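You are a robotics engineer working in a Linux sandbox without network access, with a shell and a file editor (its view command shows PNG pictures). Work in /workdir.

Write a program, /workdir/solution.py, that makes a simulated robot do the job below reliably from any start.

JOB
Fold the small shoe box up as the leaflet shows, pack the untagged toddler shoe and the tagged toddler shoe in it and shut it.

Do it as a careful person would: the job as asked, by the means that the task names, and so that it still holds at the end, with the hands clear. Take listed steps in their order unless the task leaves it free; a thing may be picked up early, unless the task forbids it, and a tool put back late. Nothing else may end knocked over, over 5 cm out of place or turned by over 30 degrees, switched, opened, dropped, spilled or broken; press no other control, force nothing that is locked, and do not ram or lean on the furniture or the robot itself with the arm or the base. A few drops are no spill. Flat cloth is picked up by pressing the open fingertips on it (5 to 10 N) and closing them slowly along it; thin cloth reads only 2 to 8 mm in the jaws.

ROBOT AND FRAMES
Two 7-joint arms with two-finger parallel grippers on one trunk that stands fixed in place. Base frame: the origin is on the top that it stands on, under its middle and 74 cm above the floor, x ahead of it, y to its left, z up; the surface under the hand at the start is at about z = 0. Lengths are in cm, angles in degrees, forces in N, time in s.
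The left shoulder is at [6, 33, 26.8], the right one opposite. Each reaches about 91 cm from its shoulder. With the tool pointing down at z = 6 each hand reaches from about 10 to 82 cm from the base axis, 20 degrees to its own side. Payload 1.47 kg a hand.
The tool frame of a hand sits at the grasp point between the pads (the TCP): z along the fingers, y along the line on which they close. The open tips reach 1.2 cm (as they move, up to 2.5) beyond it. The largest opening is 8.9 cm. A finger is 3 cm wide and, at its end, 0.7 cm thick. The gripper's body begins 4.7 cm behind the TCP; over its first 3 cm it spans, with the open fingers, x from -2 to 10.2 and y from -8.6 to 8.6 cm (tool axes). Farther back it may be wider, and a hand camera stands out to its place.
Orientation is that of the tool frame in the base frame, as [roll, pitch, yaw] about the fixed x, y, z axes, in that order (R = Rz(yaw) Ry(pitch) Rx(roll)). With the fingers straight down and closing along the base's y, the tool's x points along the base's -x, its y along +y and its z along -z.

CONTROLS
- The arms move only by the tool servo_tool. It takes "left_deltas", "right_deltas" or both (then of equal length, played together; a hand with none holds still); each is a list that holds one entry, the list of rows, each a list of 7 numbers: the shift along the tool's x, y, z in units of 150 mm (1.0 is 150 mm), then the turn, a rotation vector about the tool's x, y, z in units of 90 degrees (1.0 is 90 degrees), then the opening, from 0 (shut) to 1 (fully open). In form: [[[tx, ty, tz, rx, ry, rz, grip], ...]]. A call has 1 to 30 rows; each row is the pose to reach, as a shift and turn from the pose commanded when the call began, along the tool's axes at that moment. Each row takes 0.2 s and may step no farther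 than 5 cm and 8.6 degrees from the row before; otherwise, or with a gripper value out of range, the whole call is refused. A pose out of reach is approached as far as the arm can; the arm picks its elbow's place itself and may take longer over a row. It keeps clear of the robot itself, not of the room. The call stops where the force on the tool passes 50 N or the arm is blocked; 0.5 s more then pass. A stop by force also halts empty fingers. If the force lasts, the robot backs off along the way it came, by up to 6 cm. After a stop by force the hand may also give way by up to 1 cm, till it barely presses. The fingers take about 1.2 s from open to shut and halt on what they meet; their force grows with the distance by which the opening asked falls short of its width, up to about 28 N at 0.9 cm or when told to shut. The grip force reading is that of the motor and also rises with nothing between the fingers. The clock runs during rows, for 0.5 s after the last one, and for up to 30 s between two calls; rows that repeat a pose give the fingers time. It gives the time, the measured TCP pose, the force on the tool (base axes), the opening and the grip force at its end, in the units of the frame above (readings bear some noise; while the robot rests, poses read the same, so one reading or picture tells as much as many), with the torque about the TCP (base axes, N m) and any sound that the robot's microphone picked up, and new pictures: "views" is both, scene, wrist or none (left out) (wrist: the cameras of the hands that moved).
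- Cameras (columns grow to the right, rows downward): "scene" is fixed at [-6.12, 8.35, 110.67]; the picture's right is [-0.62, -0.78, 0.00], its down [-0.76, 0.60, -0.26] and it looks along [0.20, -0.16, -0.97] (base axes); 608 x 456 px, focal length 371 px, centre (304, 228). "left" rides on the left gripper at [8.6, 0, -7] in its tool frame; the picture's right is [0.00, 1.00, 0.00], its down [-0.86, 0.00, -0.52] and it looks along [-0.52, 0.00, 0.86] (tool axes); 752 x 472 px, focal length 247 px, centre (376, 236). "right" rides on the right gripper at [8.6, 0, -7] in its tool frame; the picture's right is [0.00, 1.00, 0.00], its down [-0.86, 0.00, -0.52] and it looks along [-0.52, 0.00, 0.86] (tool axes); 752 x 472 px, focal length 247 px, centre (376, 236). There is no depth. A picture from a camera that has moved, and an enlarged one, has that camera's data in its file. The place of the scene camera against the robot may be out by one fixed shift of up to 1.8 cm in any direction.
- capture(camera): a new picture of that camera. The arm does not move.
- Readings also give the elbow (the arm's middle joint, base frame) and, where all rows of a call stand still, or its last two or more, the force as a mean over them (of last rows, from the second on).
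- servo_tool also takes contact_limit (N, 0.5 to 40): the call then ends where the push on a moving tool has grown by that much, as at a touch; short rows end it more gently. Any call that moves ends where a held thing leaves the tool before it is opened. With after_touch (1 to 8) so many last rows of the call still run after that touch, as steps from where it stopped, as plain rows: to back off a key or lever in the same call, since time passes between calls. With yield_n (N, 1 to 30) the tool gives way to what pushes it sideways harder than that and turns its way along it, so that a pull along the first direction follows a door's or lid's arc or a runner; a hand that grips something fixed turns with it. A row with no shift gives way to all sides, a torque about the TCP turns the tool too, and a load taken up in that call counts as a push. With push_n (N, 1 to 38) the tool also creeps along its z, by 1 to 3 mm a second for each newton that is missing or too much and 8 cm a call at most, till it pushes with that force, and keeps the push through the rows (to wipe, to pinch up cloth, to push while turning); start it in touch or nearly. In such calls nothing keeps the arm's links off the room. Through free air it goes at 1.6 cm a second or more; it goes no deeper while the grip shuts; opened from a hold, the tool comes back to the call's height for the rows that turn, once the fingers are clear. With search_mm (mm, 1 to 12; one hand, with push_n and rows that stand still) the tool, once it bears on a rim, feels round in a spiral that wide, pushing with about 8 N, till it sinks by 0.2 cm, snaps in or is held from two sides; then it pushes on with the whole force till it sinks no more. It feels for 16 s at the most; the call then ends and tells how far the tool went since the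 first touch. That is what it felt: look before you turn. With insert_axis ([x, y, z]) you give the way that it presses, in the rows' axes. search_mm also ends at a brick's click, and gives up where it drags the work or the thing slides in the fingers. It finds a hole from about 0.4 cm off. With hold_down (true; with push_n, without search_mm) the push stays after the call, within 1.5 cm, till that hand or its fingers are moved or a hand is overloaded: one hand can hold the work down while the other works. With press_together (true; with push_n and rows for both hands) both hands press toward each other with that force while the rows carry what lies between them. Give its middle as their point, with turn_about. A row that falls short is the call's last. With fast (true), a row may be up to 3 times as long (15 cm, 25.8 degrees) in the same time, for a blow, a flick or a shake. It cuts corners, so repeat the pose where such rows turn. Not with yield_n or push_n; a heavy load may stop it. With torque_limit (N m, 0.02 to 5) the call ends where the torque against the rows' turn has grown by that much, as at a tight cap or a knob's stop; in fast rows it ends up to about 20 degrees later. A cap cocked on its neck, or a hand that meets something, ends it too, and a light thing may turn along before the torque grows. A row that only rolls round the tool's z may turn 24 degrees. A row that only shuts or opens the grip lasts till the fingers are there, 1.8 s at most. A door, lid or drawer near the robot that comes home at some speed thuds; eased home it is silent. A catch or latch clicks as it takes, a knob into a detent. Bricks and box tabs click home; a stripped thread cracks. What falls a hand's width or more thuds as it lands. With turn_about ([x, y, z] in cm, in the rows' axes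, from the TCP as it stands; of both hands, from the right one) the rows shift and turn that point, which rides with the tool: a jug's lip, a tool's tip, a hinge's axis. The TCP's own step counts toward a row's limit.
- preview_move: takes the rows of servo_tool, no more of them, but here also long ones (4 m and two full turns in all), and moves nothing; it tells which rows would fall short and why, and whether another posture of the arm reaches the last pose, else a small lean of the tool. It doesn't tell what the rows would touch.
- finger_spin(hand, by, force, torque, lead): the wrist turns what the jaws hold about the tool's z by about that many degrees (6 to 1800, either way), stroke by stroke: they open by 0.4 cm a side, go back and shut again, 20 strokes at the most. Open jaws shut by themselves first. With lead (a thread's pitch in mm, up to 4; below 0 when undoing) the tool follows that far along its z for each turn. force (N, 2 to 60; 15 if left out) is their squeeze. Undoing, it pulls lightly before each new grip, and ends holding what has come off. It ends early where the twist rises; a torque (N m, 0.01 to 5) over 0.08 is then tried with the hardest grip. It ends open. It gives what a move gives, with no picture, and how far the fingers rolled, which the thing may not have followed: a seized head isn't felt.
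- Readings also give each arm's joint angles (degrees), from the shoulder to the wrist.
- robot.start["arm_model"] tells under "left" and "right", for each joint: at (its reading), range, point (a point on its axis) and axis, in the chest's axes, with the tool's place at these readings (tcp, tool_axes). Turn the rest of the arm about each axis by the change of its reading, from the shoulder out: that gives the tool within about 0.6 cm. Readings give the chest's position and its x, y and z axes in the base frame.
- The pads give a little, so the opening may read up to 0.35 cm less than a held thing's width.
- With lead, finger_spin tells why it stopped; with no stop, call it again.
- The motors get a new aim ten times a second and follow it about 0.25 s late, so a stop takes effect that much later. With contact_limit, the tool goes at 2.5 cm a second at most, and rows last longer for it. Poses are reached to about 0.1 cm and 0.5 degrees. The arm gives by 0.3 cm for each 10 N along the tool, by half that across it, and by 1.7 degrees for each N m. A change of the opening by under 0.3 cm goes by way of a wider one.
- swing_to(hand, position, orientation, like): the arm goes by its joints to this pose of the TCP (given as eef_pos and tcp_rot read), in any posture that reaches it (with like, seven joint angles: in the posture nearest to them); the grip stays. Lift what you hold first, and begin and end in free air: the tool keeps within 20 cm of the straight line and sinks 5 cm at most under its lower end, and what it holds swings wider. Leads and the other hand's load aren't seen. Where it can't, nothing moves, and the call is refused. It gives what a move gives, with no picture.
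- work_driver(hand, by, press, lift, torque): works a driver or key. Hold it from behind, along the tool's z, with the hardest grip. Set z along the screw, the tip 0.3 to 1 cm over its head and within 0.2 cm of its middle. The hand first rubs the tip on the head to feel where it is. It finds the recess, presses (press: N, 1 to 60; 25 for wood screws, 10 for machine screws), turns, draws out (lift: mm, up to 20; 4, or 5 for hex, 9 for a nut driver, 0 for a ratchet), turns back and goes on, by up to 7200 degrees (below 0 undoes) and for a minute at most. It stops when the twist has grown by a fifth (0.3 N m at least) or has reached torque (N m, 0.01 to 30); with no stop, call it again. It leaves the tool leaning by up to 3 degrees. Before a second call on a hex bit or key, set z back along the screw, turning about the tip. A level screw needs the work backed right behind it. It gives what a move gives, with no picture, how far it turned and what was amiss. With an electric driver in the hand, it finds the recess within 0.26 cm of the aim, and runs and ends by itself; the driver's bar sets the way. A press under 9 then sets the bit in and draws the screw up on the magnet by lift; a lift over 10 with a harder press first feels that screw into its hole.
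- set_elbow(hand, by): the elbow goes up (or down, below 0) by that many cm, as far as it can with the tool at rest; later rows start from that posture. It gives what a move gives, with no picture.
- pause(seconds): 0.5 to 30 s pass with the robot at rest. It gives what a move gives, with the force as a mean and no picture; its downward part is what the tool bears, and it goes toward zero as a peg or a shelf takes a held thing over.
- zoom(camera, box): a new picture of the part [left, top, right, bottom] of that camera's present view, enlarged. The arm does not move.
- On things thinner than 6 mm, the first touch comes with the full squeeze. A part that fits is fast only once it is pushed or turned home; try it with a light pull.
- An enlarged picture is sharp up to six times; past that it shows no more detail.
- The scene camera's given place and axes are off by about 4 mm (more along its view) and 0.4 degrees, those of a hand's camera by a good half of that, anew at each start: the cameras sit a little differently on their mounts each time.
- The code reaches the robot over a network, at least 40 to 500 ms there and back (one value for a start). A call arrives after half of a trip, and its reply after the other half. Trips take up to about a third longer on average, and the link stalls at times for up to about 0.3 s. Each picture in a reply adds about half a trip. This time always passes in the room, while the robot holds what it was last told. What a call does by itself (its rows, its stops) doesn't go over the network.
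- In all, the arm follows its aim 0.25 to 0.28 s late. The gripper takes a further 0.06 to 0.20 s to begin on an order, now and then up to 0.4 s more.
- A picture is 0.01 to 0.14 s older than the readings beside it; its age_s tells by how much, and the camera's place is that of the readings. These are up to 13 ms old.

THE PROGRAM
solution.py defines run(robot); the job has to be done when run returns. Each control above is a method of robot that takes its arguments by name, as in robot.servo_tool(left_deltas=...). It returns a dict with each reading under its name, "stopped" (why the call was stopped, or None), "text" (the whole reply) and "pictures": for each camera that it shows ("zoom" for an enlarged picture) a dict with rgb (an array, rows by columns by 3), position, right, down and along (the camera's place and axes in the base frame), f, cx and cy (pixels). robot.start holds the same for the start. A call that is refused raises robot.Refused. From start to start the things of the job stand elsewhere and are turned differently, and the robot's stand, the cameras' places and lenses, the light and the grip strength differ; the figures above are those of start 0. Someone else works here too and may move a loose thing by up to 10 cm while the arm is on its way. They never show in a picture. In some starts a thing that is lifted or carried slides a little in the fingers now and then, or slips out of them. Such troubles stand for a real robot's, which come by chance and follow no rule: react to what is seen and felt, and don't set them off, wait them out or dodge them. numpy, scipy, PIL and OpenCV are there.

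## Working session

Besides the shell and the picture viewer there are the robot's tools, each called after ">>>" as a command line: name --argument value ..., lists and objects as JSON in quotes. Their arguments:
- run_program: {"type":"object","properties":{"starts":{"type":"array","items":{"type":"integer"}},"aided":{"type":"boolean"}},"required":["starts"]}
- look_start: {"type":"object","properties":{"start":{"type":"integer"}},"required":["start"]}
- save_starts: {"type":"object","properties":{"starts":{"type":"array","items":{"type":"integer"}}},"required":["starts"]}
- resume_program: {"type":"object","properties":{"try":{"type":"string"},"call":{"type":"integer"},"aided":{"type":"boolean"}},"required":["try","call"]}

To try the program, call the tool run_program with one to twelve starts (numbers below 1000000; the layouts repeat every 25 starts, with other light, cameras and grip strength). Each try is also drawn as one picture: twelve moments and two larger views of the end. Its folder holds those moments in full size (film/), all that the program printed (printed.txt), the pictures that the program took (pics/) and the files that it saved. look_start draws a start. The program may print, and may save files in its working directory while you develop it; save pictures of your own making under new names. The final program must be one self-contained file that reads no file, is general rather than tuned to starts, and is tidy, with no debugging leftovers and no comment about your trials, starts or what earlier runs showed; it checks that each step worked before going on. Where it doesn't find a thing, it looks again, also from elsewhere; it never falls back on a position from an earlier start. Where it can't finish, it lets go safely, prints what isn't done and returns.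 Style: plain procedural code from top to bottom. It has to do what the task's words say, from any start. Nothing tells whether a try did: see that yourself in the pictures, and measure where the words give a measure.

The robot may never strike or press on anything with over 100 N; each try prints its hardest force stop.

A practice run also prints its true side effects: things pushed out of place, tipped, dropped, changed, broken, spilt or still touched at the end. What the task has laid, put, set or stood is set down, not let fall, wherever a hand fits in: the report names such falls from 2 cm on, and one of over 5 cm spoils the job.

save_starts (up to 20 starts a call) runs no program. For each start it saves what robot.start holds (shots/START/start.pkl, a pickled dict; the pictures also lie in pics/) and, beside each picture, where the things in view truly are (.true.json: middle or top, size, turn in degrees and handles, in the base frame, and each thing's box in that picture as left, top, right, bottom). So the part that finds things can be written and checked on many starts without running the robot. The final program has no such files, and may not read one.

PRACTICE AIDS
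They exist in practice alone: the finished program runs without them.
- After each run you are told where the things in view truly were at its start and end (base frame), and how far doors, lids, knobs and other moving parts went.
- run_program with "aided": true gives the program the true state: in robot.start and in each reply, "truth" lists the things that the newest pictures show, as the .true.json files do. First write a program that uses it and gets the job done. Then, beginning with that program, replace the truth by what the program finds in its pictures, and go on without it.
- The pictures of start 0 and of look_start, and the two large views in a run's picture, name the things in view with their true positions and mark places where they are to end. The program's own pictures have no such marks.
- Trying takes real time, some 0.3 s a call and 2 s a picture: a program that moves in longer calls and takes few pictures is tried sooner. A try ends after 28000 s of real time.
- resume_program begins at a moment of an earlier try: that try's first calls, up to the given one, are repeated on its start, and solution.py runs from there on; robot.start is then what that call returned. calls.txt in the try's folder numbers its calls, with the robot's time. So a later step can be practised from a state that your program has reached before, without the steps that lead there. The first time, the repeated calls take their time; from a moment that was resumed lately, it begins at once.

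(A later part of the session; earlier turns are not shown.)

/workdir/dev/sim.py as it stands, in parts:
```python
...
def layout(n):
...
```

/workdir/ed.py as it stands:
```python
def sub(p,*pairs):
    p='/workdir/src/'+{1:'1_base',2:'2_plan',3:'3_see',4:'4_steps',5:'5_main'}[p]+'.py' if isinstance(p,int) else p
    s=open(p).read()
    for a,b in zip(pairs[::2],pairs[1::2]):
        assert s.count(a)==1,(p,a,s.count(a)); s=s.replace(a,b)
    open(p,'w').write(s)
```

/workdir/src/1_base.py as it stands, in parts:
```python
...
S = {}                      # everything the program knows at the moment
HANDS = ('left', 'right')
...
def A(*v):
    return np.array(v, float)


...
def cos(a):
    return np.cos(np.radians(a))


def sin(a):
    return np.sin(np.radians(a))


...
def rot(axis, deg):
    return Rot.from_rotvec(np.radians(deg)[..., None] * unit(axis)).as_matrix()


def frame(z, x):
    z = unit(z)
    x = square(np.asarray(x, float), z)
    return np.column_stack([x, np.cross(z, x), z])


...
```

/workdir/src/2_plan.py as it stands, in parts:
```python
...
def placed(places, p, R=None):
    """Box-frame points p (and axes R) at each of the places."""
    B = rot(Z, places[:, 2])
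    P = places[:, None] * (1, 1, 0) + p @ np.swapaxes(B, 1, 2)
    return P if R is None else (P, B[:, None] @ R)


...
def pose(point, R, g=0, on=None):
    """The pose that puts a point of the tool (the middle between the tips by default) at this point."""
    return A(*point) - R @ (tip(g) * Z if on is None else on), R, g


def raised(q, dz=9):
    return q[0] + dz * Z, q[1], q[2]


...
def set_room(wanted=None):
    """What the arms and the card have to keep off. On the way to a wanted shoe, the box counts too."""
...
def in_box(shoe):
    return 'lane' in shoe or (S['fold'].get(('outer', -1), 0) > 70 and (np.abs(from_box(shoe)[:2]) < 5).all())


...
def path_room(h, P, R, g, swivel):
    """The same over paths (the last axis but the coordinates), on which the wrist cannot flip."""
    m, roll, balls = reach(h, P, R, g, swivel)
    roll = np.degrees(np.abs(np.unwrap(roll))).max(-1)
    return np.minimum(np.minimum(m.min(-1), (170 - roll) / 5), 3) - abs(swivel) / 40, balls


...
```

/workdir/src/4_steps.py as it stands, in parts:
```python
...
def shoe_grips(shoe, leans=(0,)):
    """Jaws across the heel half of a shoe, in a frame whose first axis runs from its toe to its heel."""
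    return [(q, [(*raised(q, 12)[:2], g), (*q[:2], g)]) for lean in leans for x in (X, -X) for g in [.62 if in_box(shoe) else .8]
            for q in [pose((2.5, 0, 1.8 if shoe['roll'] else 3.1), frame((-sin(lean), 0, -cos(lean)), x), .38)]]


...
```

```bash
cd /workdir && cat src/5_main.py; cat dev/z2.py; cat b.sh off.sh; cat dev/sim.py dev/s3.py
```

```text
# ---------------------------------------------------------------- making room

NEAREST = 12                # the box is not taken nearer to the table's edge than this x


def legs(start, ends, n=12):
    """Straight ways from one place to others."""
    d = np.c_[ends[:, :2] - start[:2], wrap(ends[:, 2] - start[2])]
    return start + d[:, None] * np.linspace(0, 1, n)[:, None]


def drag_room(options, pts, start, ends):
    """Margin of moving a thing with these points from start to each of the ends, and the way of the hand for it."""
    path = legs(start, ends)
    room = A(*[card_room(leg, pts) for leg in path])
    limit = (room - .7 - min(room[0, 0] - 1.5, 0) * np.maximum(1 - np.arange(12) / 4, 0)).min(1)
    best, how = np.full(len(ends), -99.), np.empty(len(ends), object)
    for q, keys in options:
        for h in HANDS:
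            for swivel in (0, -30, 30):
                first = path_room(h, *placed(start[None], A(keys[0][0], q[0]), A(keys[0][1], q[1])), keys[0][2], swivel)[0]
                k = np.flatnonzero(np.minimum(limit, first) > np.maximum(best + .3, -2))
                P, R = placed(path[k].reshape(-1, 3), q[0][None], q[1][None])
                m = path_room(h, P.reshape(-1, 12, 3), R.reshape(-1, 12, 3, 3), keys[0][2], swivel)[0]
                m = np.minimum(np.minimum(limit[k], first), m)
                up = m > best[k] + .3
                best[k[up]], how[k[up]] = m[up], dict(work=(h, q, keys, swivel))
    return best, how


def drag(way, end):
    """Move the box by a pinched wall or, while it is flat, under a pressing finger."""
    path = legs(S['place'], end[None])[0]
    park(other(way[0]), way_balls(way, path[::3]))
    if way[2][0][2]:
        h, q = pinch(way)
        go(h, *[world(q, place) for place in path], v=1.5, w=4, hold=1)
        grip(h, min(.35, way[2][1][2]))
        S['place'] = end
    else:
        h, q = approach(way)
        go(h, world(raised(q, .3)), v=2, hold=1, sync=True)
        go(h, (None,), hold=5, push_n=7)
        q = raised(q, S[h][0][2] - q[0][2]) if abs(S[h][0][2] - q[0][2]) < 1 else q
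        go(h, *[world(q, place) for place in path], v=1, w=3, push_n=7)
        S['place'] = path[0] + (path[-1] - path[0]) * (.8, .8, .6)
    lift(h, 9)
    look()


def free_places(pts, n):
    """Up to n places at which the card has room, some of them near its present one."""
    places = np.r_[S['place'] + RANDOM.normal(0, (5, 5, 25), (600, 3)), RANDOM.uniform((NEAREST, -25, -180), (52, 50, 180), (24000, 3))]
    room = np.concatenate([card_room(part, pts[::2]) for part in np.split(places, 20)])
    return places[(room > 0) & (places[:, 0] > NEAREST)][:n]


def good_places(step):
    """The places with the most room for a step, and their margins."""
    places = np.r_[S['place'][None], free_places(step[0], 1500)]
    m = judge(step, places)[0]
    for _ in range(2):
        more = (places[np.argsort(-m)[:60], None] + RANDOM.normal(0, (1.5, 1.5, 8), (4, 3))).reshape(-1, 3)
        more = more[more[:, 0] > NEAREST]
        places, m = np.r_[places, more], np.r_[m, judge(step, more)[0]]
    k = np.argsort(-np.minimum(m, 2) + RANDOM.uniform(0, .8, len(m)))[:250]
    k = k[m[k] >= min(0, m.max() - .4)]
    return places[k], np.minimum(m[k], 2)


def effort(start, ends):
    return norm(np.diff(legs(start, ends, 2), axis=1)[:, 0] * (1, 1, .3))[:, 0]


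def route(steps, handles):
    """The stops of a way on which the box gets to where the first of the steps can be done, and as many
    after it as may be; and the margin that is to be had on it."""
    goals, m = good_places(steps[0])
    later, going, pts = 0, m, card_points(S['fold'])
    for step in steps[1:]:
        going = np.clip(judge(step, goals)[0], 0, np.maximum(going, 0))
        later = later + going / 4
    free = free_places(pts, 900)
    free = free[np.argsort(-np.minimum(card_room(free, pts), 3) - RANDOM.uniform(0, 1, len(free)))[:300]]
    stops, n = np.r_[goals, free, S['place'][None]], len(goals)
    room, paths, novel, k = np.r_[np.full(len(stops) - 1, -99.), 3], [[]] * len(stops), 30, -1
    ahead = np.min([effort(goal, stops) for goal in goals[np.argsort(-m)[:20]]], 0)
    for attempt in range(30):
        ends = np.flatnonzero(room[:None if attempt else n] < min(room[k], .5) - .2)
        via = np.minimum(drag_room(handles, pts, stops[k], stops[ends])[0], room[k])
        for j, margin in zip(ends, via):
            if margin > room[j] + .2:
                room[j], paths[j] = margin, paths[k] + [stops[j]]
        worth = np.minimum(m, room[:n] + .5)
        if worth.max() > min(.7, m.max() - .3):
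            break
        if attempt:
            novel = np.minimum(novel, effort(stops[k], stops))
            k = np.argmax(15 * np.minimum(room, .5) + novel - ahead / 3 - 99 * (novel < 2))
    k = np.argmax(worth + later * (room[:n] > 0) - effort(S['place'], goals) / (30 if handles is FLAT_HANDLES else 90))
    return worth[k], paths[k]


def arrange(steps):
    """The ways of the two hands for the first of the steps, after moving the box if there is no room."""
    handles = RIM_HANDLES if any(map(in_box, S['shoes'])) else FRONT_HANDLES if S['fold'].get('front', 0) > 55 else FLAT_HANDLES
    for routes in range(8, -1, -1):
        m, how = judge(steps[0], S['place'][None])
        if m[0] > .4 or not routes:
            break
        margin, stops = route(steps, handles)
        if margin < m[0] + .5 and m[0] > -1.5:
            break
        for stop in stops:
            room, way = drag_room(handles, card_points(S['fold']), S['place'], stop[None])
            if room[0] < -1.5:
                break
            drag(way[0]['work'], stop)
    if m[0] < -1.5:
        raise Again('no room to work on the box')
    for way in filter(None, how[0].values()):
        park(other(way[0]), way_balls(way))
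    return how[0]


# ---------------------------------------------------------------- the shoes

def take(way, shoe):
    h, q, keys, swivel = way
    place = shoe['place']
    park(other(h), way_balls(way, place[None]))
    transfer(h, world(keys[0], place), swivel)
    go(h, world(keys[0], place), hold=1, sync=True)
    look_at_shoe(shoe, [snap(h)])
    set_room(shoe)
    if norm(S[h][0] - world(keys[0], shoe['place'])[0]) > 2.5 or abs(wrap(shoe['place'][2] - place[2])) > 20:
        raise Again('the shoe has been moved')
    go(h, world(keys[0], shoe['place']), world((*raised(q, 5)[:2], None), shoe['place']), v=2)
    go(h, world(keys[1], shoe['place']), v=1, hold=1, contact_limit=10)
    grip(h, .42, 0)
    grip(h, 0, 3)
    if not 2.2 < width(h) < 5.6:
        raise Again('the jaws missed the shoe')
    S['load'] = h


def set_down(h, *path, gap=2.5):
    """Lower a shoe along a path until it stands, let it go and draw back."""
    if not go(h, *path, v=.6, hold=1, contact_limit=7, feel=True) and width(h) > 1.5:
        short = S[h][0][2] - path[-1][0][2]
        if short > 2.4:
            raise Again('something lies under the shoe')
        if norm(S[h][0] - path[-1][0] - short * Z) > .5:
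            go(h, raised(S[h], .5), raised(path[-1], short + .5), raised(path[-1], short + .1), v=.6, hold=1)
    if width(h) < 1.5:
        raise Again('the shoe slipped')
    S['load'] = None
    grip(h, (width(h) + gap) / OPEN, 3)
    go(h, (S[h][0] - 4 * S[h][1][:, 2],), v=1)


def work_centre(step):
    """Where the box will have to lie for a step, once the shoes are out of the way."""
    shoes, S['shoes'] = S['shoes'], []
    set_room()
    centre = np.median(good_places(step)[0][:, :2], 0)
    S['shoes'] = shoes
    set_room()
    return centre


def better_spot(shoe):
    """A place where a shoe is out of the way and can be taken with the hand upright, and the way of the
    hand that takes it there; None if it had better stay."""
    pts = shoe_points(np.zeros(3), shoe['roll']) + 1.5 * Z
    spots = RANDOM.uniform((5, -70, -180), (58, 75, 180), (4000, 3))
    flat = placed(S['place'][None], card_points(S['fold']))[0, :, :2]
    i = np.int32(spots[:, :2] - CORNER[:2])
    keep = (distances(S['table'])[i[:, 0], i[:, 1]] < -7) & (card_room(spots, pts) > 3) & (norm(spots[:, None, :2] - flat).min((1, 2)) > 9)
    spots = np.r_[shoe['place'][None], spots[keep]]
    handy = np.max([m for h in HANDS for m, _, _ in ways(h, spots, shoe_grips(shoe))], 0)
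    worth = 5 * np.minimum(handy, 1) + np.minimum(norm(spots[:, :2] - S['centre'])[:, 0], 36) / 3 * (not S['fold'].get('front'))
    k = np.argsort(-worth + norm(spots[:, :2] - spots[0, :2])[:, 0] / 30)[:300]
    room, how = drag_room(shoe_grips(shoe, (0, 18, -18, 33, -33, 45, -45)), pts, spots[0], spots[k])
    score = worth[k] + 8 * np.minimum(room - .5, 0) - effort(spots[0], spots[k]) / 50
    best = np.argmax(score)
    if score[best] > worth[0] + .7 and room[best] > -1:
        return spots[k[best]], how[best]['work']


def move_aside(shoe):
    """Carry a shoe, just above the table, to a better spot. True if it needs none."""
    set_room(shoe)
    end, way = better_spot(shoe) or (None, None)
    if way:
        h, q = way[0], (*way[1][:2], 0)
        park(other(h), way_balls(way, legs(shoe['place'], end[None], 4)[0]))
        take(way, shoe)
        go(h, *[world(raised(q, 1.5), place) for place in legs(shoe['place'], end[None])[0]], v=2, w=6)
        set_down(h, world(raised(q, -.1), end))
        shoe['place'] = end
        go(h, world((*way[2][0][:2], None), end), v=2, hold=1, sync=True)
        look_at_shoe(shoe, [snap(h)])
    set_room()
    return not way


def picks(shoe):
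    """For each hand the ways in which it can take a shoe upright, the roomiest first."""
    set_room(shoe)
    found = sorted(((m[0], way) for h in HANDS for m, _, way in ways(h, shoe['place'][None], shoe_grips(shoe))), key=lambda f: -f[0])
    set_room()
    return {h: [way for m, way in found if way[0] == h and m > max(min(.5, found[0][0] - .3), -1.5)] for h in HANDS}


def packing_step(shoe, rear):
    return card_points(S['fold']), {h: packing_options(found[0][1], rear) if found else [] for h, found in picks(shoe).items()}, []


def wrist_roll(way, place):
    return reach(way[0], *world(way[2][0], place), way[3])[1]


def pack(shoe):
    """Set a shoe into the free half of the box. True once it lies there."""
    lanes = [s['lane'] for s in S['shoes'] if 'lane' in s]
    if in_box(shoe):
        _, v, yaw = from_box(shoe)
        if abs(sin(yaw)) < .3 and (abs(v - lanes[0]) > 3.8 if lanes else abs(v) > 1.8):
            shoe['lane'] = v
            return True
    elif not move_aside(shoe):
        return False
    rear = not lanes or lanes[0] < 0
    later = [packing_step(s, False) for s in S['shoes'] if s is not shoe and 'lane' not in s]
    how = arrange([packing_step(shoe, rear), *later, closing_step()])['work']
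    h, best = how[0], (-np.inf, None, None)
    for pick in picks(shoe)[h]:
        for m, _, way in ways(h, S['place'][None], packing_options(pick[1], rear)):
            best = max(best, (min(m[0], 1.5) - abs(wrist_roll(pick, shoe['place']) - wrist_roll(way, S['place'])) / 4, pick, way), key=lambda b: b[0])
    _, pick, way = best
    if not pick:
        raise Again('the shoe is out of reach')
    (heel, lane, path), source = way[1], world((*pick[2][0][:2], 0), shoe['place'])
    park(other(h), np.r_[way_balls(pick, shoe['place'][None]), way_balls(way)])
    take(pick, shoe)
    stand = S[h]
    try:
        lift(h, 12)
        transfer(h, world(path[0]), way[3])
        go(h, world(path[0]), hold=1, sync=True)
        f = fit([snap(h)], S['place'], S['fold'])
        if f['wrong'] > max(25, .6 * f['right']) or norm((f['place'] - S['place']) * (1, 1, .2)) > 1.5:
            raise Again('the box has been moved')
        go(h, world(path[1]), v=1.5)
        set_down(h, *map(world, path[2:]), gap=.7)
    except Again:
        if width(h) > 1.5:
            lift(h, max(18 - S[h][0][2], 0))
            transfer(h, source, pick[3])
            go(h, raised(stand, 3), v=2)
            set_down(h, stand)
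        raise
    go(h, world((*path[1][:2], None)), world((*path[0][:2], None)), v=2, hold=1, sync=True)
    views = [snap(h)]
    look(views=views)
    shoe['place'] = lane_place(lane) + (90 - 90 * heel) * Z
    if inside(views[0], shoe_points(shoe['place']), views[0]['blue']) < 3:
        raise Again('the shoe does not show in the box')
    shoe['lane'] = lane
    return True


# ---------------------------------------------------------------- the job

def folding_stages():
    """The creases in their order: name, the least angle that will do, the angles to be expected afterward,
    the room that the step needs (card, working hand, holding hand), and the move with its arguments."""
    F = {'front': 84}
    stages = [('front', 68, F, (card_points(F, {'front': 150}), edge_options((-3, -5.7), (0, -1), 6.3), press_options((0, 1), (-3, 16, 15))),
               fold_over, ((0, -1), 6.3, 154))]
    for s in (1, -1):
        stages.append((('front ear', s), 70, {('front ear', s): 90}, (card_points(F), ear_options(s), front_holds(s, 5)), sweep_ear, (s,)))
    for s in (1, -1):
        holds = press_options((-s, 0), (-13 * s, 4, 0), (-5 * s, 8.3, 22), (-13 * s, 4, 15))
        stages.append((('back ear', s), 72, {('back ear', s): 92}, (card_points(F), edge_options((7.8 * s, 8.3), (s, 0), 5.4), holds),
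                       fold_over, ((s, 0), 5.4, 160, 3.8)))
    G = {**F, 'tuck': 70, ('wing', 1): 90, ('wing', -1): 90}
    holds = press_options((0, -1), (0, 13.6, 25), (0, 13.6, 32))
    stages.append(('tuck', 50, {'tuck': 73}, (card_points(F, G), edge_options((0, 23.27), (0, 1), 6.1), holds), fold_over, ((0, 1), 6.1, 130)))
    holds = press_options((-1, 0), (-11, 18.5, 0), (-11, 18.5, 15)) + press_options((0, -1), (-11, 18.5, 33))
    for s, holds in ((1, holds), (-1, wing_handles(1))):
        stages.append((('wing', s), 78, {('wing', s): 95}, (card_points(F, G), edge_options((7.25 * s, 17.9), (s, 0), 5.7), holds),
                       fold_over, ((s, 0), 5.7, 164, 3.8)))
    for s in (1, -1):
        up, half = {('inner', s): 87}, {('outer', s): 40, ('inner', s): 43}
        shut = {('outer', s): 90, ('top', s): 90, ('inner', s): 90, 'back': 85, 'lid': -20}
        stages.append((('inner', s), 62, up, (card_points(G, {**G, **up}), edge_options((14.7 * s, -2.3), (s, 0), 6.65), front_holds(s)),
                       fold_over, ((s, 0), 6.65, 160)))
        stages.append((('outer', s), 22, half, (card_points({**G, **up}), flap_options(s), front_holds(s)), raise_flap, (s,)))
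        if s > 0:
            swept = [{**G, **half, 'back': back, 'lid': lid} for back, lid in ((0, 0), (15, 0), (45, -23), (90, -23))]
            step = card_points(*swept), first_roll_options(s), prop_options(-s)
        else:
            step = card_points({**G, **half}), roll_options(s), side_handles(-s)
        stages.append((('outer', s), 78, shut, step, roll_wall, (s,)))
        G = {**G, **shut}
    return stages


def make_fold(stages):
    name, least, expected, _, move, arguments = stages[0]
    if S['fold'].get(name, 0) < least:
        how = arrange([stage[3] for stage in stages])
        S['expected'] = expected
        try:
            move(how, *arguments)
        finally:
            if 'back' in expected and S['fold'].get('back', 0) > 80 > S['fold']['outer', 1]:
                S['fold'].update(back=38, lid=0)        # it springs back unless a side wall holds it
        look(S.pop('expected'))
    return S['fold'].get(name, 0) >= least


def closing_step():
    return card_points(S['fold']), lid_options(), guide_options()


def close():
    """Turn the wings in and shut the lid. True if it stays shut."""
    for s in (1, -1):
        if S['fold']['wing', s] < 93:
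            push_wing(arrange([(card_points(S['fold']), wing_options(s), []), closing_step()]), s)
            S['fold']['wing', s] = 95
            look()
    how = arrange([closing_step()])
    S['expected'] = {'lid': 92, 'tuck': 90}
    shut_lid(how)
    look(S.pop('expected'))
    if S['fold']['back'] + S['fold']['lid'] > 170 and S['fold']['tuck'] > 75:
        return True
    S['fold'].update({('wing', s): 90 for s in (1, -1)})
    return False


def persist(what, action, *arguments):
    """Repeat an action until it has worked, with a fresh look at everything after each mishap."""
    S['doing'] = what
    for _ in range(6):
        try:
            if S.pop('mishap', None):
                if S['load']:
                    arguments[0]['place'] = A(*measured(S['load'])[0][:2], 0)
                let_go()
                look(S.pop('expected', None))
                if action in (move_aside, pack):
                    look_at_shoe(*arguments, [])
            if action(*arguments):
                return
        except Again as mishap:
            S['mishap'] = str(mishap)
    raise Stuck(S.get('mishap', 'it did not hold'))


def run(robot):
    S.update(robot=robot, reply=robot.start, model=robot.start['arm_model'], clicks=0, load=None, place=np.zeros(3), fold={}, shoes=[],
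             mounts=np.zeros(12), doing='looking over the table')
    S['mounts known'] = np.diag([25.] * 12)
    for h in HANDS:
        S[h] = *measured(h), min(1., width(h) / OPEN)
    try:
        survey()
        stages = folding_stages()
        S['centre'] = work_centre(stages[1][3])
        for shoe in S['shoes']:
            persist('moving a shoe aside', move_aside, shoe)
        for k, stage in enumerate(stages):
            persist('folding the crease %s' % (stage[0],), make_fold, stages[k:k + 3])
        for shoe, name in zip(S['shoes'], ('untagged', 'tagged')):
            persist('packing the %s shoe' % name, pack, shoe)
        persist('shutting the lid', close)
    except (Stuck, Again) as reason:
        let_go()
        print('Not done: the job stopped while %s (%s).' % (S['doing'], reason))


import json, time, traceback, pickle
np.set_printoptions(precision=1, suppress=True, linewidth=250)
KEY = {'front wall': 'front', 'back wall': 'back', 'lid': 'lid', 'tuck flap': 'tuck'}
for _s, _n in ((1, 'right '), (-1, 'left ')):
    for _a, _b in (('front ear',) * 2, ('back ear',) * 2, ('lid wing', 'wing'), ('outer wall', 'outer'), ('wall top', 'top'), ('inner wall', 'inner')): KEY[_n + _a] = _b, _s
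D = dict(n=0, T={}, shown={}, pics=0, drags=0, mishaps=[], fmax=0)
def nm(k): return k if isinstance(k, str) else ''.join(w[0] for w in k[0].split()) + '+-'[k[1] < 0]
def f1(v): return ','.join('%.1f' % x for x in v)
def log(*a):
    with open('log.txt', 'a') as f: print('%d t%.0f' % (D['n'], S['reply']['t']), *a, file=f)
_call, _look, _drag, _arrange, _persist, _run, _shoe, _fit, _letgo, _survey, _transfer, _viewof = call, look, drag, arrange, persist, run, look_at_shoe, fit, let_go, survey, transfer, view_of
def call(name, **kw):
    D['n'] += 1
    try: r = _call(name, **kw)
    except S['robot'].Refused as e:
        D['n'] -= 1; log('REFUSED', name, str(e)[:120]); raise
    for o in r.get('truth', []) or []: D['T'][o['name'].replace('small shoe box ', '')] = dict(o, n=D['n'])
    if name == 'capture': D['pics'] += 1
    with open('log.jsonl', 'a') as f: f.write(json.dumps({'n': D['n'], 'name': name, 'kw': kw, 'r': {k: v for k, v in r.items() if k not in ('pictures',)}}, default=lambda o: np.asarray(o).tolist()) + '\n')
    if r.get('stopped'): log('  stop', name, kw.get('hand') or [k[:5] for k in kw if 'deltas' in k], r['stopped'][:110])
    if r.get('heard'): log('  heard', r['heard'][:80])
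    return r
def true_place():
    T = {k: o for k, o in D['T'].items() if o['n'] >= D['T'].get('small shoe box', {'n': 0})['n'] - 1}
    if 'small shoe box' not in T: return None
    c = np.array(T['small shoe box']['centre'], float); num = 0
    for k, q in (('tuck flap', 23.27j), ('lid', 12.17j), ('back wall', 5.7j), ('front wall', -5.7j), ('left outer wall', -8.05), ('right outer wall', 8.05), ('left wall top', -14.45), ('right wall top', 14.45)):
        if k in T and abs(T[k]['pivot'][2]) < .25: d = T[k]['pivot'] - c; num += complex(d[0], d[1]) * np.conj(q)
    return A(*c[:2], np.degrees(np.angle(num)) if num else T['small shoe box']['yaw'])
def err():
    p = true_place()
    return '' if p is None else 'err(%s)' % f1([*(S['place'] - p)[:2], wrap(S['place'][2] - p[2])])
def fit(views, *a, **k):
    D['f'] = f = _fit(views, *a, **k); return f
def quality(): return 'r%d w%d d%.2f' % (D['f']['right'], D['f']['wrong'], D['f']['doubt'])
def save():
    pickle.dump({k: v for k, v in S.items() if k not in ('robot', 'reply', 'room', 'loose', 'fixed')}, open('S%04d.pkl' % D['n'], 'wb'))
def look(expected=None, views=None):
    _look(expected, views)
    true = {KEY[k]: o['now'] for k, o in D['T'].items() if k in KEY}; out = []
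    for k in PANELS:
        a, b = S['fold'].get(k, 0), true.get(k, S['fold'].get(k, 0)); old = D['shown'].get(k, (0, 0))
        if max(abs(a - old[0]), abs(b - old[1])) > 4: out.append('%s=%.0f' % (nm(k), a) + ('/%.0f' % b if true else '')); D['shown'][k] = a, b
    log('look', f1(S['place']), err(), quality(), *out)
_approach = approach
def approach(way):
    p = S['place']; r = _approach(way); log('  hover', way[0][0], f1(D['f']['place'] - p), err(), quality()); return r
def view_of(*a):
    log('  view_of', f1(a[0]), a[1], quality() if 'f' in D else ''); return _viewof(*a)
def drag(way, end):
    D['drags'] += 1; log('drag', way[0][0], f1(way[1][0]), '->', f1(end)); _drag(way, end)
def arrange(steps):
    t = time.process_time(); how = _arrange(steps); log('arranged m%.1f' % judge(steps[0], S['place'][None])[0][0], [(w[0][0], w[3]) for w in how.values() if w], 'cpu%.0f' % (time.process_time() - t)); return how
def shoes_err():
    out = []
    for s, k in zip(S['shoes'], ('untagged toddler shoe', 'tagged toddler shoe')):
        o = D['T'].get(k); out.append('%s r%d' % (f1(s['place']), s['roll']) + (' err(%s)' % f1([*(s['place'][:2] - o['centre'][:2]), wrap(s['place'][2] - o['yaw'] + 90)]) if o else ''))
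    return ' | '.join(out)
def look_at_shoe(shoe, views):
    _shoe(shoe, views); log('shoes', shoes_err())
def survey():
    _survey(); log('survey wall', S['wall'], shoes_err(), [round(float(s['tag']), 1) for s in S['shoes']], S['mounts'])
    np.savez_compressed('fixed.npz', fixed=np.float16(S['fixed']))
def persist(what, action, *arguments):
    log('==', what); save()
    return _persist(what, action, *arguments)
for _name in ('make_fold', 'move_aside', 'pack', 'close'):
    def _wrap(action):
        def wrapped(*a):
            try: return action(*a)
            except Again as e:
                log('AGAIN', str(e)[:150], '>'.join(f.name for f in traceback.extract_tb(e.__traceback__)[1:])); D['mishaps'].append('%d:%s' % (D['n'], str(e)[:30])); raise
        return wrapped
    globals()[_name] = _wrap(globals()[_name])
def run(robot):
    try: _run(robot)
    except Exception:
        print(traceback.format_exc()[-700:])
    log('END'); print('calls', D['n'], 'pics', D['pics'], 'drags', D['drags'], 'cpu %.0f' % time.process_time(), D['mishaps'][:8])
#!/bin/bash
# ./b.sh        dev build with logger;  ./b.sh final   clean build;  ./b.sh rN.py  dev build + resume script
cd /workdir; cat src/[1-5]_*.py > solution.py
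[ "$1" != final ] && cat dev/z2.py >> solution.py
[ -n "$1" ] && [ "$1" != final ] && cat dev/$1 >> solution.py
python3 -m py_compile solution.py && wc -l solution.py
#!/bin/bash
cd /workdir; f=/tmp/o_$$.py; cat src/[1-5]_*.py dev/sim.py dev/$1 > $f; shift; OMP_NUM_THREADS=1 OPENBLAS_NUM_THREADS=1 python3 $f "$@"

import glob,json,time,sys,pickle
np.set_printoptions(precision=1,suppress=True,linewidth=200)
def truth(n):
    T={}
    for f in glob.glob('/workdir/shots/%d/pics/*.true.json'%n):
        d=json.load(open(f)); d=d if isinstance(d,list) else [v for v in d.values() if isinstance(v,list)][0]
        for o in d: T[o['name']]=o
    return T
WALL={0:49,8:49,12:49,1:59,10:59,3:74,5:74,6:79,2:74,11:74}; FAR={3:59,5:59,6:59}
def layout(n):
    T=truth(n); wall=WALL.get(n,69); far=FAR.get(n,64); x,y=GRID.transpose(2,0,1)
    def rect(c,yaw,size): return np.maximum.accumulate((np.abs((GRID-c[:2])@rot(Z,yaw)[:2,:2])<=A(*size)/2+.3).all(-1))
    o=T.get('box leaflet',dict(centre=[50,-40],yaw=-97))
    tall=rect(o['centre'],o['yaw'],(42,19.3)); low=rect([far-9.3,wall-17],-90,(19,14.5))|((y<wall-120)&(x>18))
    S.clear(); S.update(wall=wall,fold={},load=None,model=pickle.load(open('/workdir/shots/%d/start.pkl'%n,'rb'))['arm_model'],table=(x>2)&(x<far)&(y<wall)&(y>wall-120),
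      fixed=field([(distances(low),16),(distances(tall),27),(far-1-x,200)]),
      shoes=[dict(place=A(*T[k]['centre'][:2],T[k]['yaw']-90),roll=0) for k in ('untagged toddler shoe','tagged toddler shoe')])
    b=T['small shoe box']; S['place']=A(*b['centre'][:2],b['yaw']); set_room()
def park(*a): pass
def drag(way,end):
    path=legs(S['place'],end[None])[0]; S['place']=end if way[2][0][2] else path[0]+(path[-1]-path[0])*(.8,.8,.6); print(" [%s %d,%d,%d]"%(way[0][0],*S["place"].round()),end='',flush=True); S['drags']=S.get('drags',0)+1
def nm(k): return k if isinstance(k,str) else ''.join(w[0] for w in k[0].split())+'+-'[k[1]<0]
def dry(steps,name):
    try: arrange(steps)
    except Again: pass
    print(' %s:%.1f'%(name,judge(steps[0],S['place'][None])[0][0]),end='',flush=True)

sys.path.insert(0,'/workdir')
from pic import pic
from PIL import Image
def rundir(s): return sorted(glob.glob('/workdir/runs/*'+s))[-1]
def calls(d): return [json.loads(l) for l in open(d+'/log.jsonl')]
def restore(d,n):
    f=max(x for x in glob.glob(d+'/S*.pkl') if int(x[-8:-4])<=max(n,min(int(y[-8:-4]) for y in glob.glob(d+'/S*.pkl'))))
    S.clear(); S.update(pickle.load(open(f,'rb'))); S['fixed']=np.float32(np.load(d+'/fixed.npz')['fixed']); set_room()
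def view_at(d,n):
    f=pic(d,n); j=json.load(open(f[:-3]+'json')); j['rgb']=np.array(Image.open(f).convert('RGB')); return labelled(f.split('_')[-1][:-4],j)
def aside(shoe):
    for _ in range(4):
        set_room(shoe); r=better_spot(shoe); set_room()
        if not r: return
        print(' {%s %d,%d>%d,%d L%d}'%(r[1][0][0],*shoe['place'][:2].round(),*r[0][:2].round(),np.degrees(np.arccos(-r[1][1][1][2,2]))),end=''); shoe['place']=r[0]; set_room()
def drag(way,end):
    path=legs(S['place'],end[None])[0]; S['place']=end+RANDOM.normal(0,(.2,.2,.3)) if way[2][0][2] else path[0]+(path[-1]-path[0])*(.8,.8,.6); print('.',end='',flush=True); S['drags']=S.get('drags',0)+1
def dry(steps,name):
    try: arrange(steps)
    except Again: pass
    m=judge(steps[0],S['place'][None])[0][0]
    print(' %s'%name+(':%.1f@%d,%d,%d'%(m,*S['place']) if m<.3 else ''),end='',flush=True)
    if m<-1.5: raise Stuck
RANDOM=np.random.default_rng(int(sys.argv[1]))
for n in map(int,sys.argv[2:]):
  with suppress(Stuck):
    layout(n); st=folding_stages(); t=time.time(); S['centre']=work_centre(st[1][3]); print('L',n,end='')
    for shoe in S['shoes']: aside(shoe)
    for k,s in enumerate(st):
        dry([x[3] for x in st[k:k+3]],nm(s[0])); S['fold'].update(s[2])
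    for k,shoe in enumerate(S['shoes']):
        aside(shoe)
        dry([packing_step(shoe,not k),*[packing_step(s,False) for s in S['shoes'][k+1:]],closing_step()],'pack'); shoe['lane']=3-5*k; set_room()
    dry([closing_step()],'shut')
  print(' | drags',S.get('drags'),'%.0fs'%(time.time()-t))
```

```bash
cd /workdir && cat > dev/s6.py <<'E'
for n in range(13):
    try: layout(n)
    except Exception as e: print(n,'no',e); continue
    out=[]
    for shoe in S['shoes']:
        set_room(shoe); best={}
        for lean in (0,18,-18,33,-33,45,-45):
          for side in (0,15,-15,30,-30):
            for x in (X,-X):
              R=rot(X,side)@frame((-sin(lean),0,-cos(lean)),x); q=pose((2.5,0,3.1),R,.38)
              keys=[(*raised(q,12)[:2],.8),(*q[:2],.8)]
              for h in HANDS:
                P,RR=placed(shoe['place'][None],A(*[k[0] for k in keys]),A(*[k[1] for k in keys]))
                for sw in (0,-30,30,-50,50):
                    m=path_room(h,P,RR,.8,sw)[0][0]
                    best[(h[0],lean,side,int(x[0]),sw)]=m
        up=max(v for k,v in best.items() if k[1]==0 and k[2]==0 and abs(k[4])<40); ln=max(v for k,v in best.items() if k[2]==0 and abs(k[4])<40)
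        out.append('%s up %.1f lean %.1f'%(shoe['place'],up,ln)+(' '+str([(k,round(float(v),1)) for k,v in sorted(best.items(),key=lambda kv:-kv[1])[:5]]) if ln<.5 else ''))
    print(n,' | '.join(out))
E
./off.sh s6.py
```

```text
0 [ 7.9 19.  52. ] up -7.0 lean -1.9 [(('l', 0, 30, 1, 50), 1.8), (('l', 0, 30, -1, 50), 1.8), (('l', -18, 30, 1, 50), 1.8), (('l', -33, -30, -1, -50), 1.8), (('l', -45, -15, 1, -30), 1.7)] | [ 21.3 -38.2  52. ] up -3.8 lean 3.0
1 [24.7 33.3 48. ] up -2.0 lean 3.0 | [  25.   -42.8 -116. ] up -0.8 lean 3.0
2 [  17.    42.8 -172. ] up -8.3 lean 3.0 | [ 25.3 -12.8 -45. ] up 3.0 lean 3.0
3 [28.9 31.4 -9. ] up 2.2 lean 3.0 | [18.9 -9.1 81. ] up 3.0 lean 3.0
4 [25.7 32.3 31. ] up -0.5 lean 3.0 | [ 19.  -21.1 -87. ] up -3.4 lean 3.0
5 [  15.8   46.5 -214. ] up -6.1 lean 3.0 | [  21.3  -10.4 -148. ] up 3.0 lean 3.0
6 [ 9.7 52.7 62. ] up 0.1 lean 3.0 | [ 16.3 -16.3 -58. ] up -1.2 lean 2.6
7 [ 20.6  39.8 -24. ] up -4.9 lean 3.0 | [  18.9  -24.9 -197. ] up -5.8 lean 2.9
8 [  18.3   14.1 -252. ] up -0.4 lean 3.0 | [  21.2  -37.6 -157. ] up -8.3 lean -0.3 [(('r', 0, -30, 1, 0), 3.0), (('r', 0, -30, -1, 0), 3.0), (('r', -33, 30, -1, 0), 3.0), (('r', 0, -30, 1, -30), 2.2), (('r', 0, -30, 1, 30), 2.2)]
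9 [26.2 28.   2. ] up 2.5 lean 3.0 | [  28.1  -21.2 -243. ] up 3.0 lean 3.0
10 [ 35.4  30.7 -27. ] up 3.0 lean 3.0 | [ 19.4 -31.1 -38. ] up -4.3 lean 0.4 [(('r', 0, -30, 1, 0), 3.0), (('r', 0, -30, -1, 0), 3.0), (('r', 33, 15, 1, 0), 3.0), (('r', 33, 30, 1, 0), 3.0), (('r', 0, -30, 1, -30), 2.2)]
11 [17.1 48.4 45. ] up -0.9 lean 3.0 | [  20.4  -16.4 -182. ] up 0.9 lean 3.0
12 [  17.5   17.1 -166. ] up -1.2 lean 2.4 | [ 21.6 -37.   38. ] up -2.9 lean 2.2
```

View /workdir/start0/pics/000_scene.png

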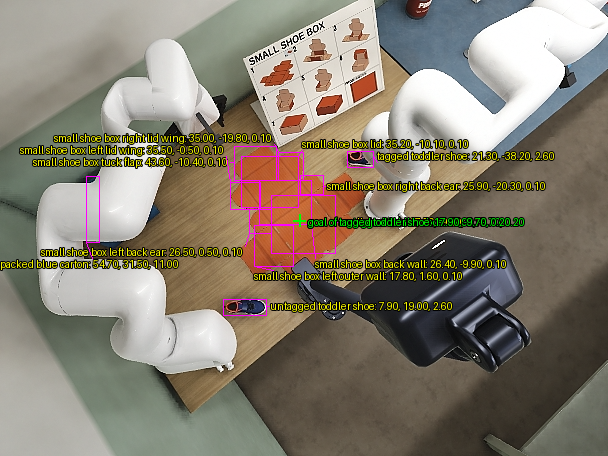

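```bash
cd /workdir && cat ed.py && python3 - <<'E'
from ed import sub
sub(4,'''def shoe_grips(shoe, leans=(0,)):
    """Jaws across the heel half of a shoe, in a frame whose first axis runs from its toe to its heel."""
    return [(q, [(*raised(q, 12)[:2], g), (*q[:2], g)]) for lean in leans for x in (X, -X) for g in [.62 if in_box(shoe) else .8]
            for q in [pose((2.5, 0, 1.8 if shoe['roll'] else 3.1), frame((-sin(lean), 0, -cos(lean)), x), .38)]]
''','''def shoe_grips(shoe, leans=(0,), sways=(0,)):
    """Jaws across the heel half of a shoe, in a frame whose first axis runs from its toe to its heel."""
    g, z = .62 if in_box(shoe) else .8, 1.8 if shoe['roll'] else 3.1
    return [(q, [(*raised(q, 12)[:2], g), (*q[:2], g)]) for sway in sways for lean in leans for x in (X, -X)
            for q in [pose((2.5, 0, z), rot(X, sway) @ frame((-sin(lean), 0, -cos(lean)), x), .38)]]
''')
sub(5,"shoe_grips(shoe, (0, 18, -18, 33, -33, 45, -45)), pts","shoe_grips(shoe, (0, 18, -18, 33, -33, 45, -45), (0, 15, -15, 24, -24)), pts",
"    limit = (room - .7 - min(room[0, 0] - 1.5, 0) * np.maximum(1 - np.arange(12) / 4, 0)).min(1)\n",
"    limit = (room - .7 - min(room[0, 0] - 1.5, 0) * np.maximum(1 - np.arange(12) / 4, 0)).min(1, initial=1.5)\n",
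"""                k = np.flatnonzero(np.minimum(limit, first) > np.maximum(best + .3, -2))
""","""                k = np.flatnonzero(np.minimum(limit, first) > np.maximum(best + .3, -2))
                if not len(k):
                    continue
""")
E
( /usr/bin/time -v ./off.sh s3.py 1 0 8 10 12 2>&1 | egrep "^L|Maximum res|rror" ) & ( ./off.sh s3.py 1 4 7 9 11 5 ) ; wait; free -m; nproc; tail -n1 runs/057*/printed.txt
```

```text
def sub(p,*pairs):
    p='/workdir/src/'+{1:'1_base',2:'2_plan',3:'3_see',4:'4_steps',5:'5_main'}[p]+'.py' if isinstance(p,int) else p
    s=open(p).read()
    for a,b in zip(pairs[::2],pairs[1::2]):
        assert s.count(a)==1,(p,a,s.count(a)); s=s.replace(a,b)
    open(p,'w').write(s)
L 4 {l 26,32>19,58 L15} {r 19,-21>25,-18 L33}.. front fe+. fe- be+ be-. tuck w+. w-. i+ o+.. o+ i- o-. o- pack pack. shut | drags 10 49s
L 7 {l 21,40>16,55 L18} {r 19,-25>27,-23 L23}. front. fe+ fe- be+. be- tuck w+. w-. i+ o+ o+ i- o-. o- pack pack. shut | drags 7 43s
L 9 {l 26,28>33,55 L15}. front. fe+ fe- be+ be-. tuck w+. w- i+. o+ o+ i- o-. o- pack pack. shut | drags 7 36s
L 11 {l 17,48>14,61 L18}.. front. fe+ fe- be+. be- tuck w+... w-.. i+ o+... o+. i- o- o- pack pack. shut | drags 14 40s
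L 5 {l 16,46>14,63 L45}... front. fe+ fe-. be+ be-. tuck.. w+... w-.. i+ o+... o+. i- o-. o- pack pack. shut | drags 19 101s
               total        used        free      shared  buff/cache   available
Mem:            3984         357        3497          13         354        3627
Swap:              0           0           0
2
==> runs/057_start1/printed.txt <==
calls 731 pics 110 drags 6 cpu 70 ['88:the left hand was held up: sto', '198:the left hand was held up: sto', '485:the left hand was held up: sto']

==> runs/057_start10/printed.txt <==
calls 562 pics 84 drags 6 cpu 55 ['544:the right hand was held up: ou']

==> runs/057_start12/printed.txt <==
calls 502 pics 92 drags 5 cpu 60 ['39:the shoe has been moved', '52:the shoe has been moved', '63:the shoe has been moved', '80:the shoe has been moved', '476:the left hand was held up: sto']

==> runs/057_start7/printed.txt <==
calls 598 pics 98 drags 9 cpu 58 []

==> runs/057_start8/printed.txt <==
calls 562 pics 84 drags 6 cpu 56 []

==> runs/057_start9/printed.txt <==
calls 598 pics 98 drags 10 cpu 64 []
```

```bash
cd /workdir && echo "import resource; print('maxrss MB',resource.getrusage(resource.RUSAGE_SELF).ru_maxrss//1024)" >> dev/s3.py; ( ./off.sh s3.py 1 0 8 10 12 ) & ( ./off.sh s3.py 2 0 2 3 6 ) > /tmp/b.txt ; wait; cat /tmp/b.txt
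```

```text
L 0 {l 8,19>51,13 L49} {l 51,13>55,13 L23} {r 21,-38>28,-41 L35}. front fe+. fe- be+ be-. tuck w+ w-. i+ o+ o+. i- o- o- pack pack. shut | drags 6 23s
L 8 {l 18,14>32,39 L33} {r 21,-38>26,-48 L24}.. front fe+ fe- be+ be-. tuck w+. w- i+ o+. o+ i- o-. o- pack pack shut | drags 6 25s
L 10 {l 35,31>35,48 L0} {r 19,-31>26,-27 L39}. front. fe+ fe- be+ be-. tuck w+ w-... i+ o+. o+ i- o- o-:0.2@35,16,123 pack pack. shut | drags 8 31s
L 12 {l 18,17>33,37 L33} {r 22,-37>25,-49 L29}. front. fe+ fe- be+ be-. tuck w+ w-. i+ o+ o+. i- o- o- pack pack. shut | drags 6 23s
maxrss MB 217
L 0 {l 8,19>41,18 L49} {l 41,18>34,34 L33} {r 21,-38>24,-46 L15}.. front. fe+ fe- be+ be-. tuck w+ w-. i+ o+ o+. i- o- o- pack pack. shut | drags 7 26s
L 2 {l 17,43>16,62 L33}. front. fe+ fe- be+. be-. tuck. w+...... w-.. i+ o+... o+. i- o- o- pack pack. shut | drags 18 36s
L 3 {l 29,31>31,62 L0}.. front. fe+ fe- be+. be-. tuck w+... w-. i+ o+... o+. i- o- o- pack pack. shut | drags 14 40s
L 6 {l 10,53>15,62 L18} {r 16,-16>16,-11 L33}.. front. fe+ fe-. be+ be-. tuck w+:-0.1@35,19,17.. w-. i+ o+.. o+. i- o- o- pack pack. shut | drags 12 34s
maxrss MB 208
```

```bash
cd /workdir && ./b.sh
```

```text
1673 solution.py
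```

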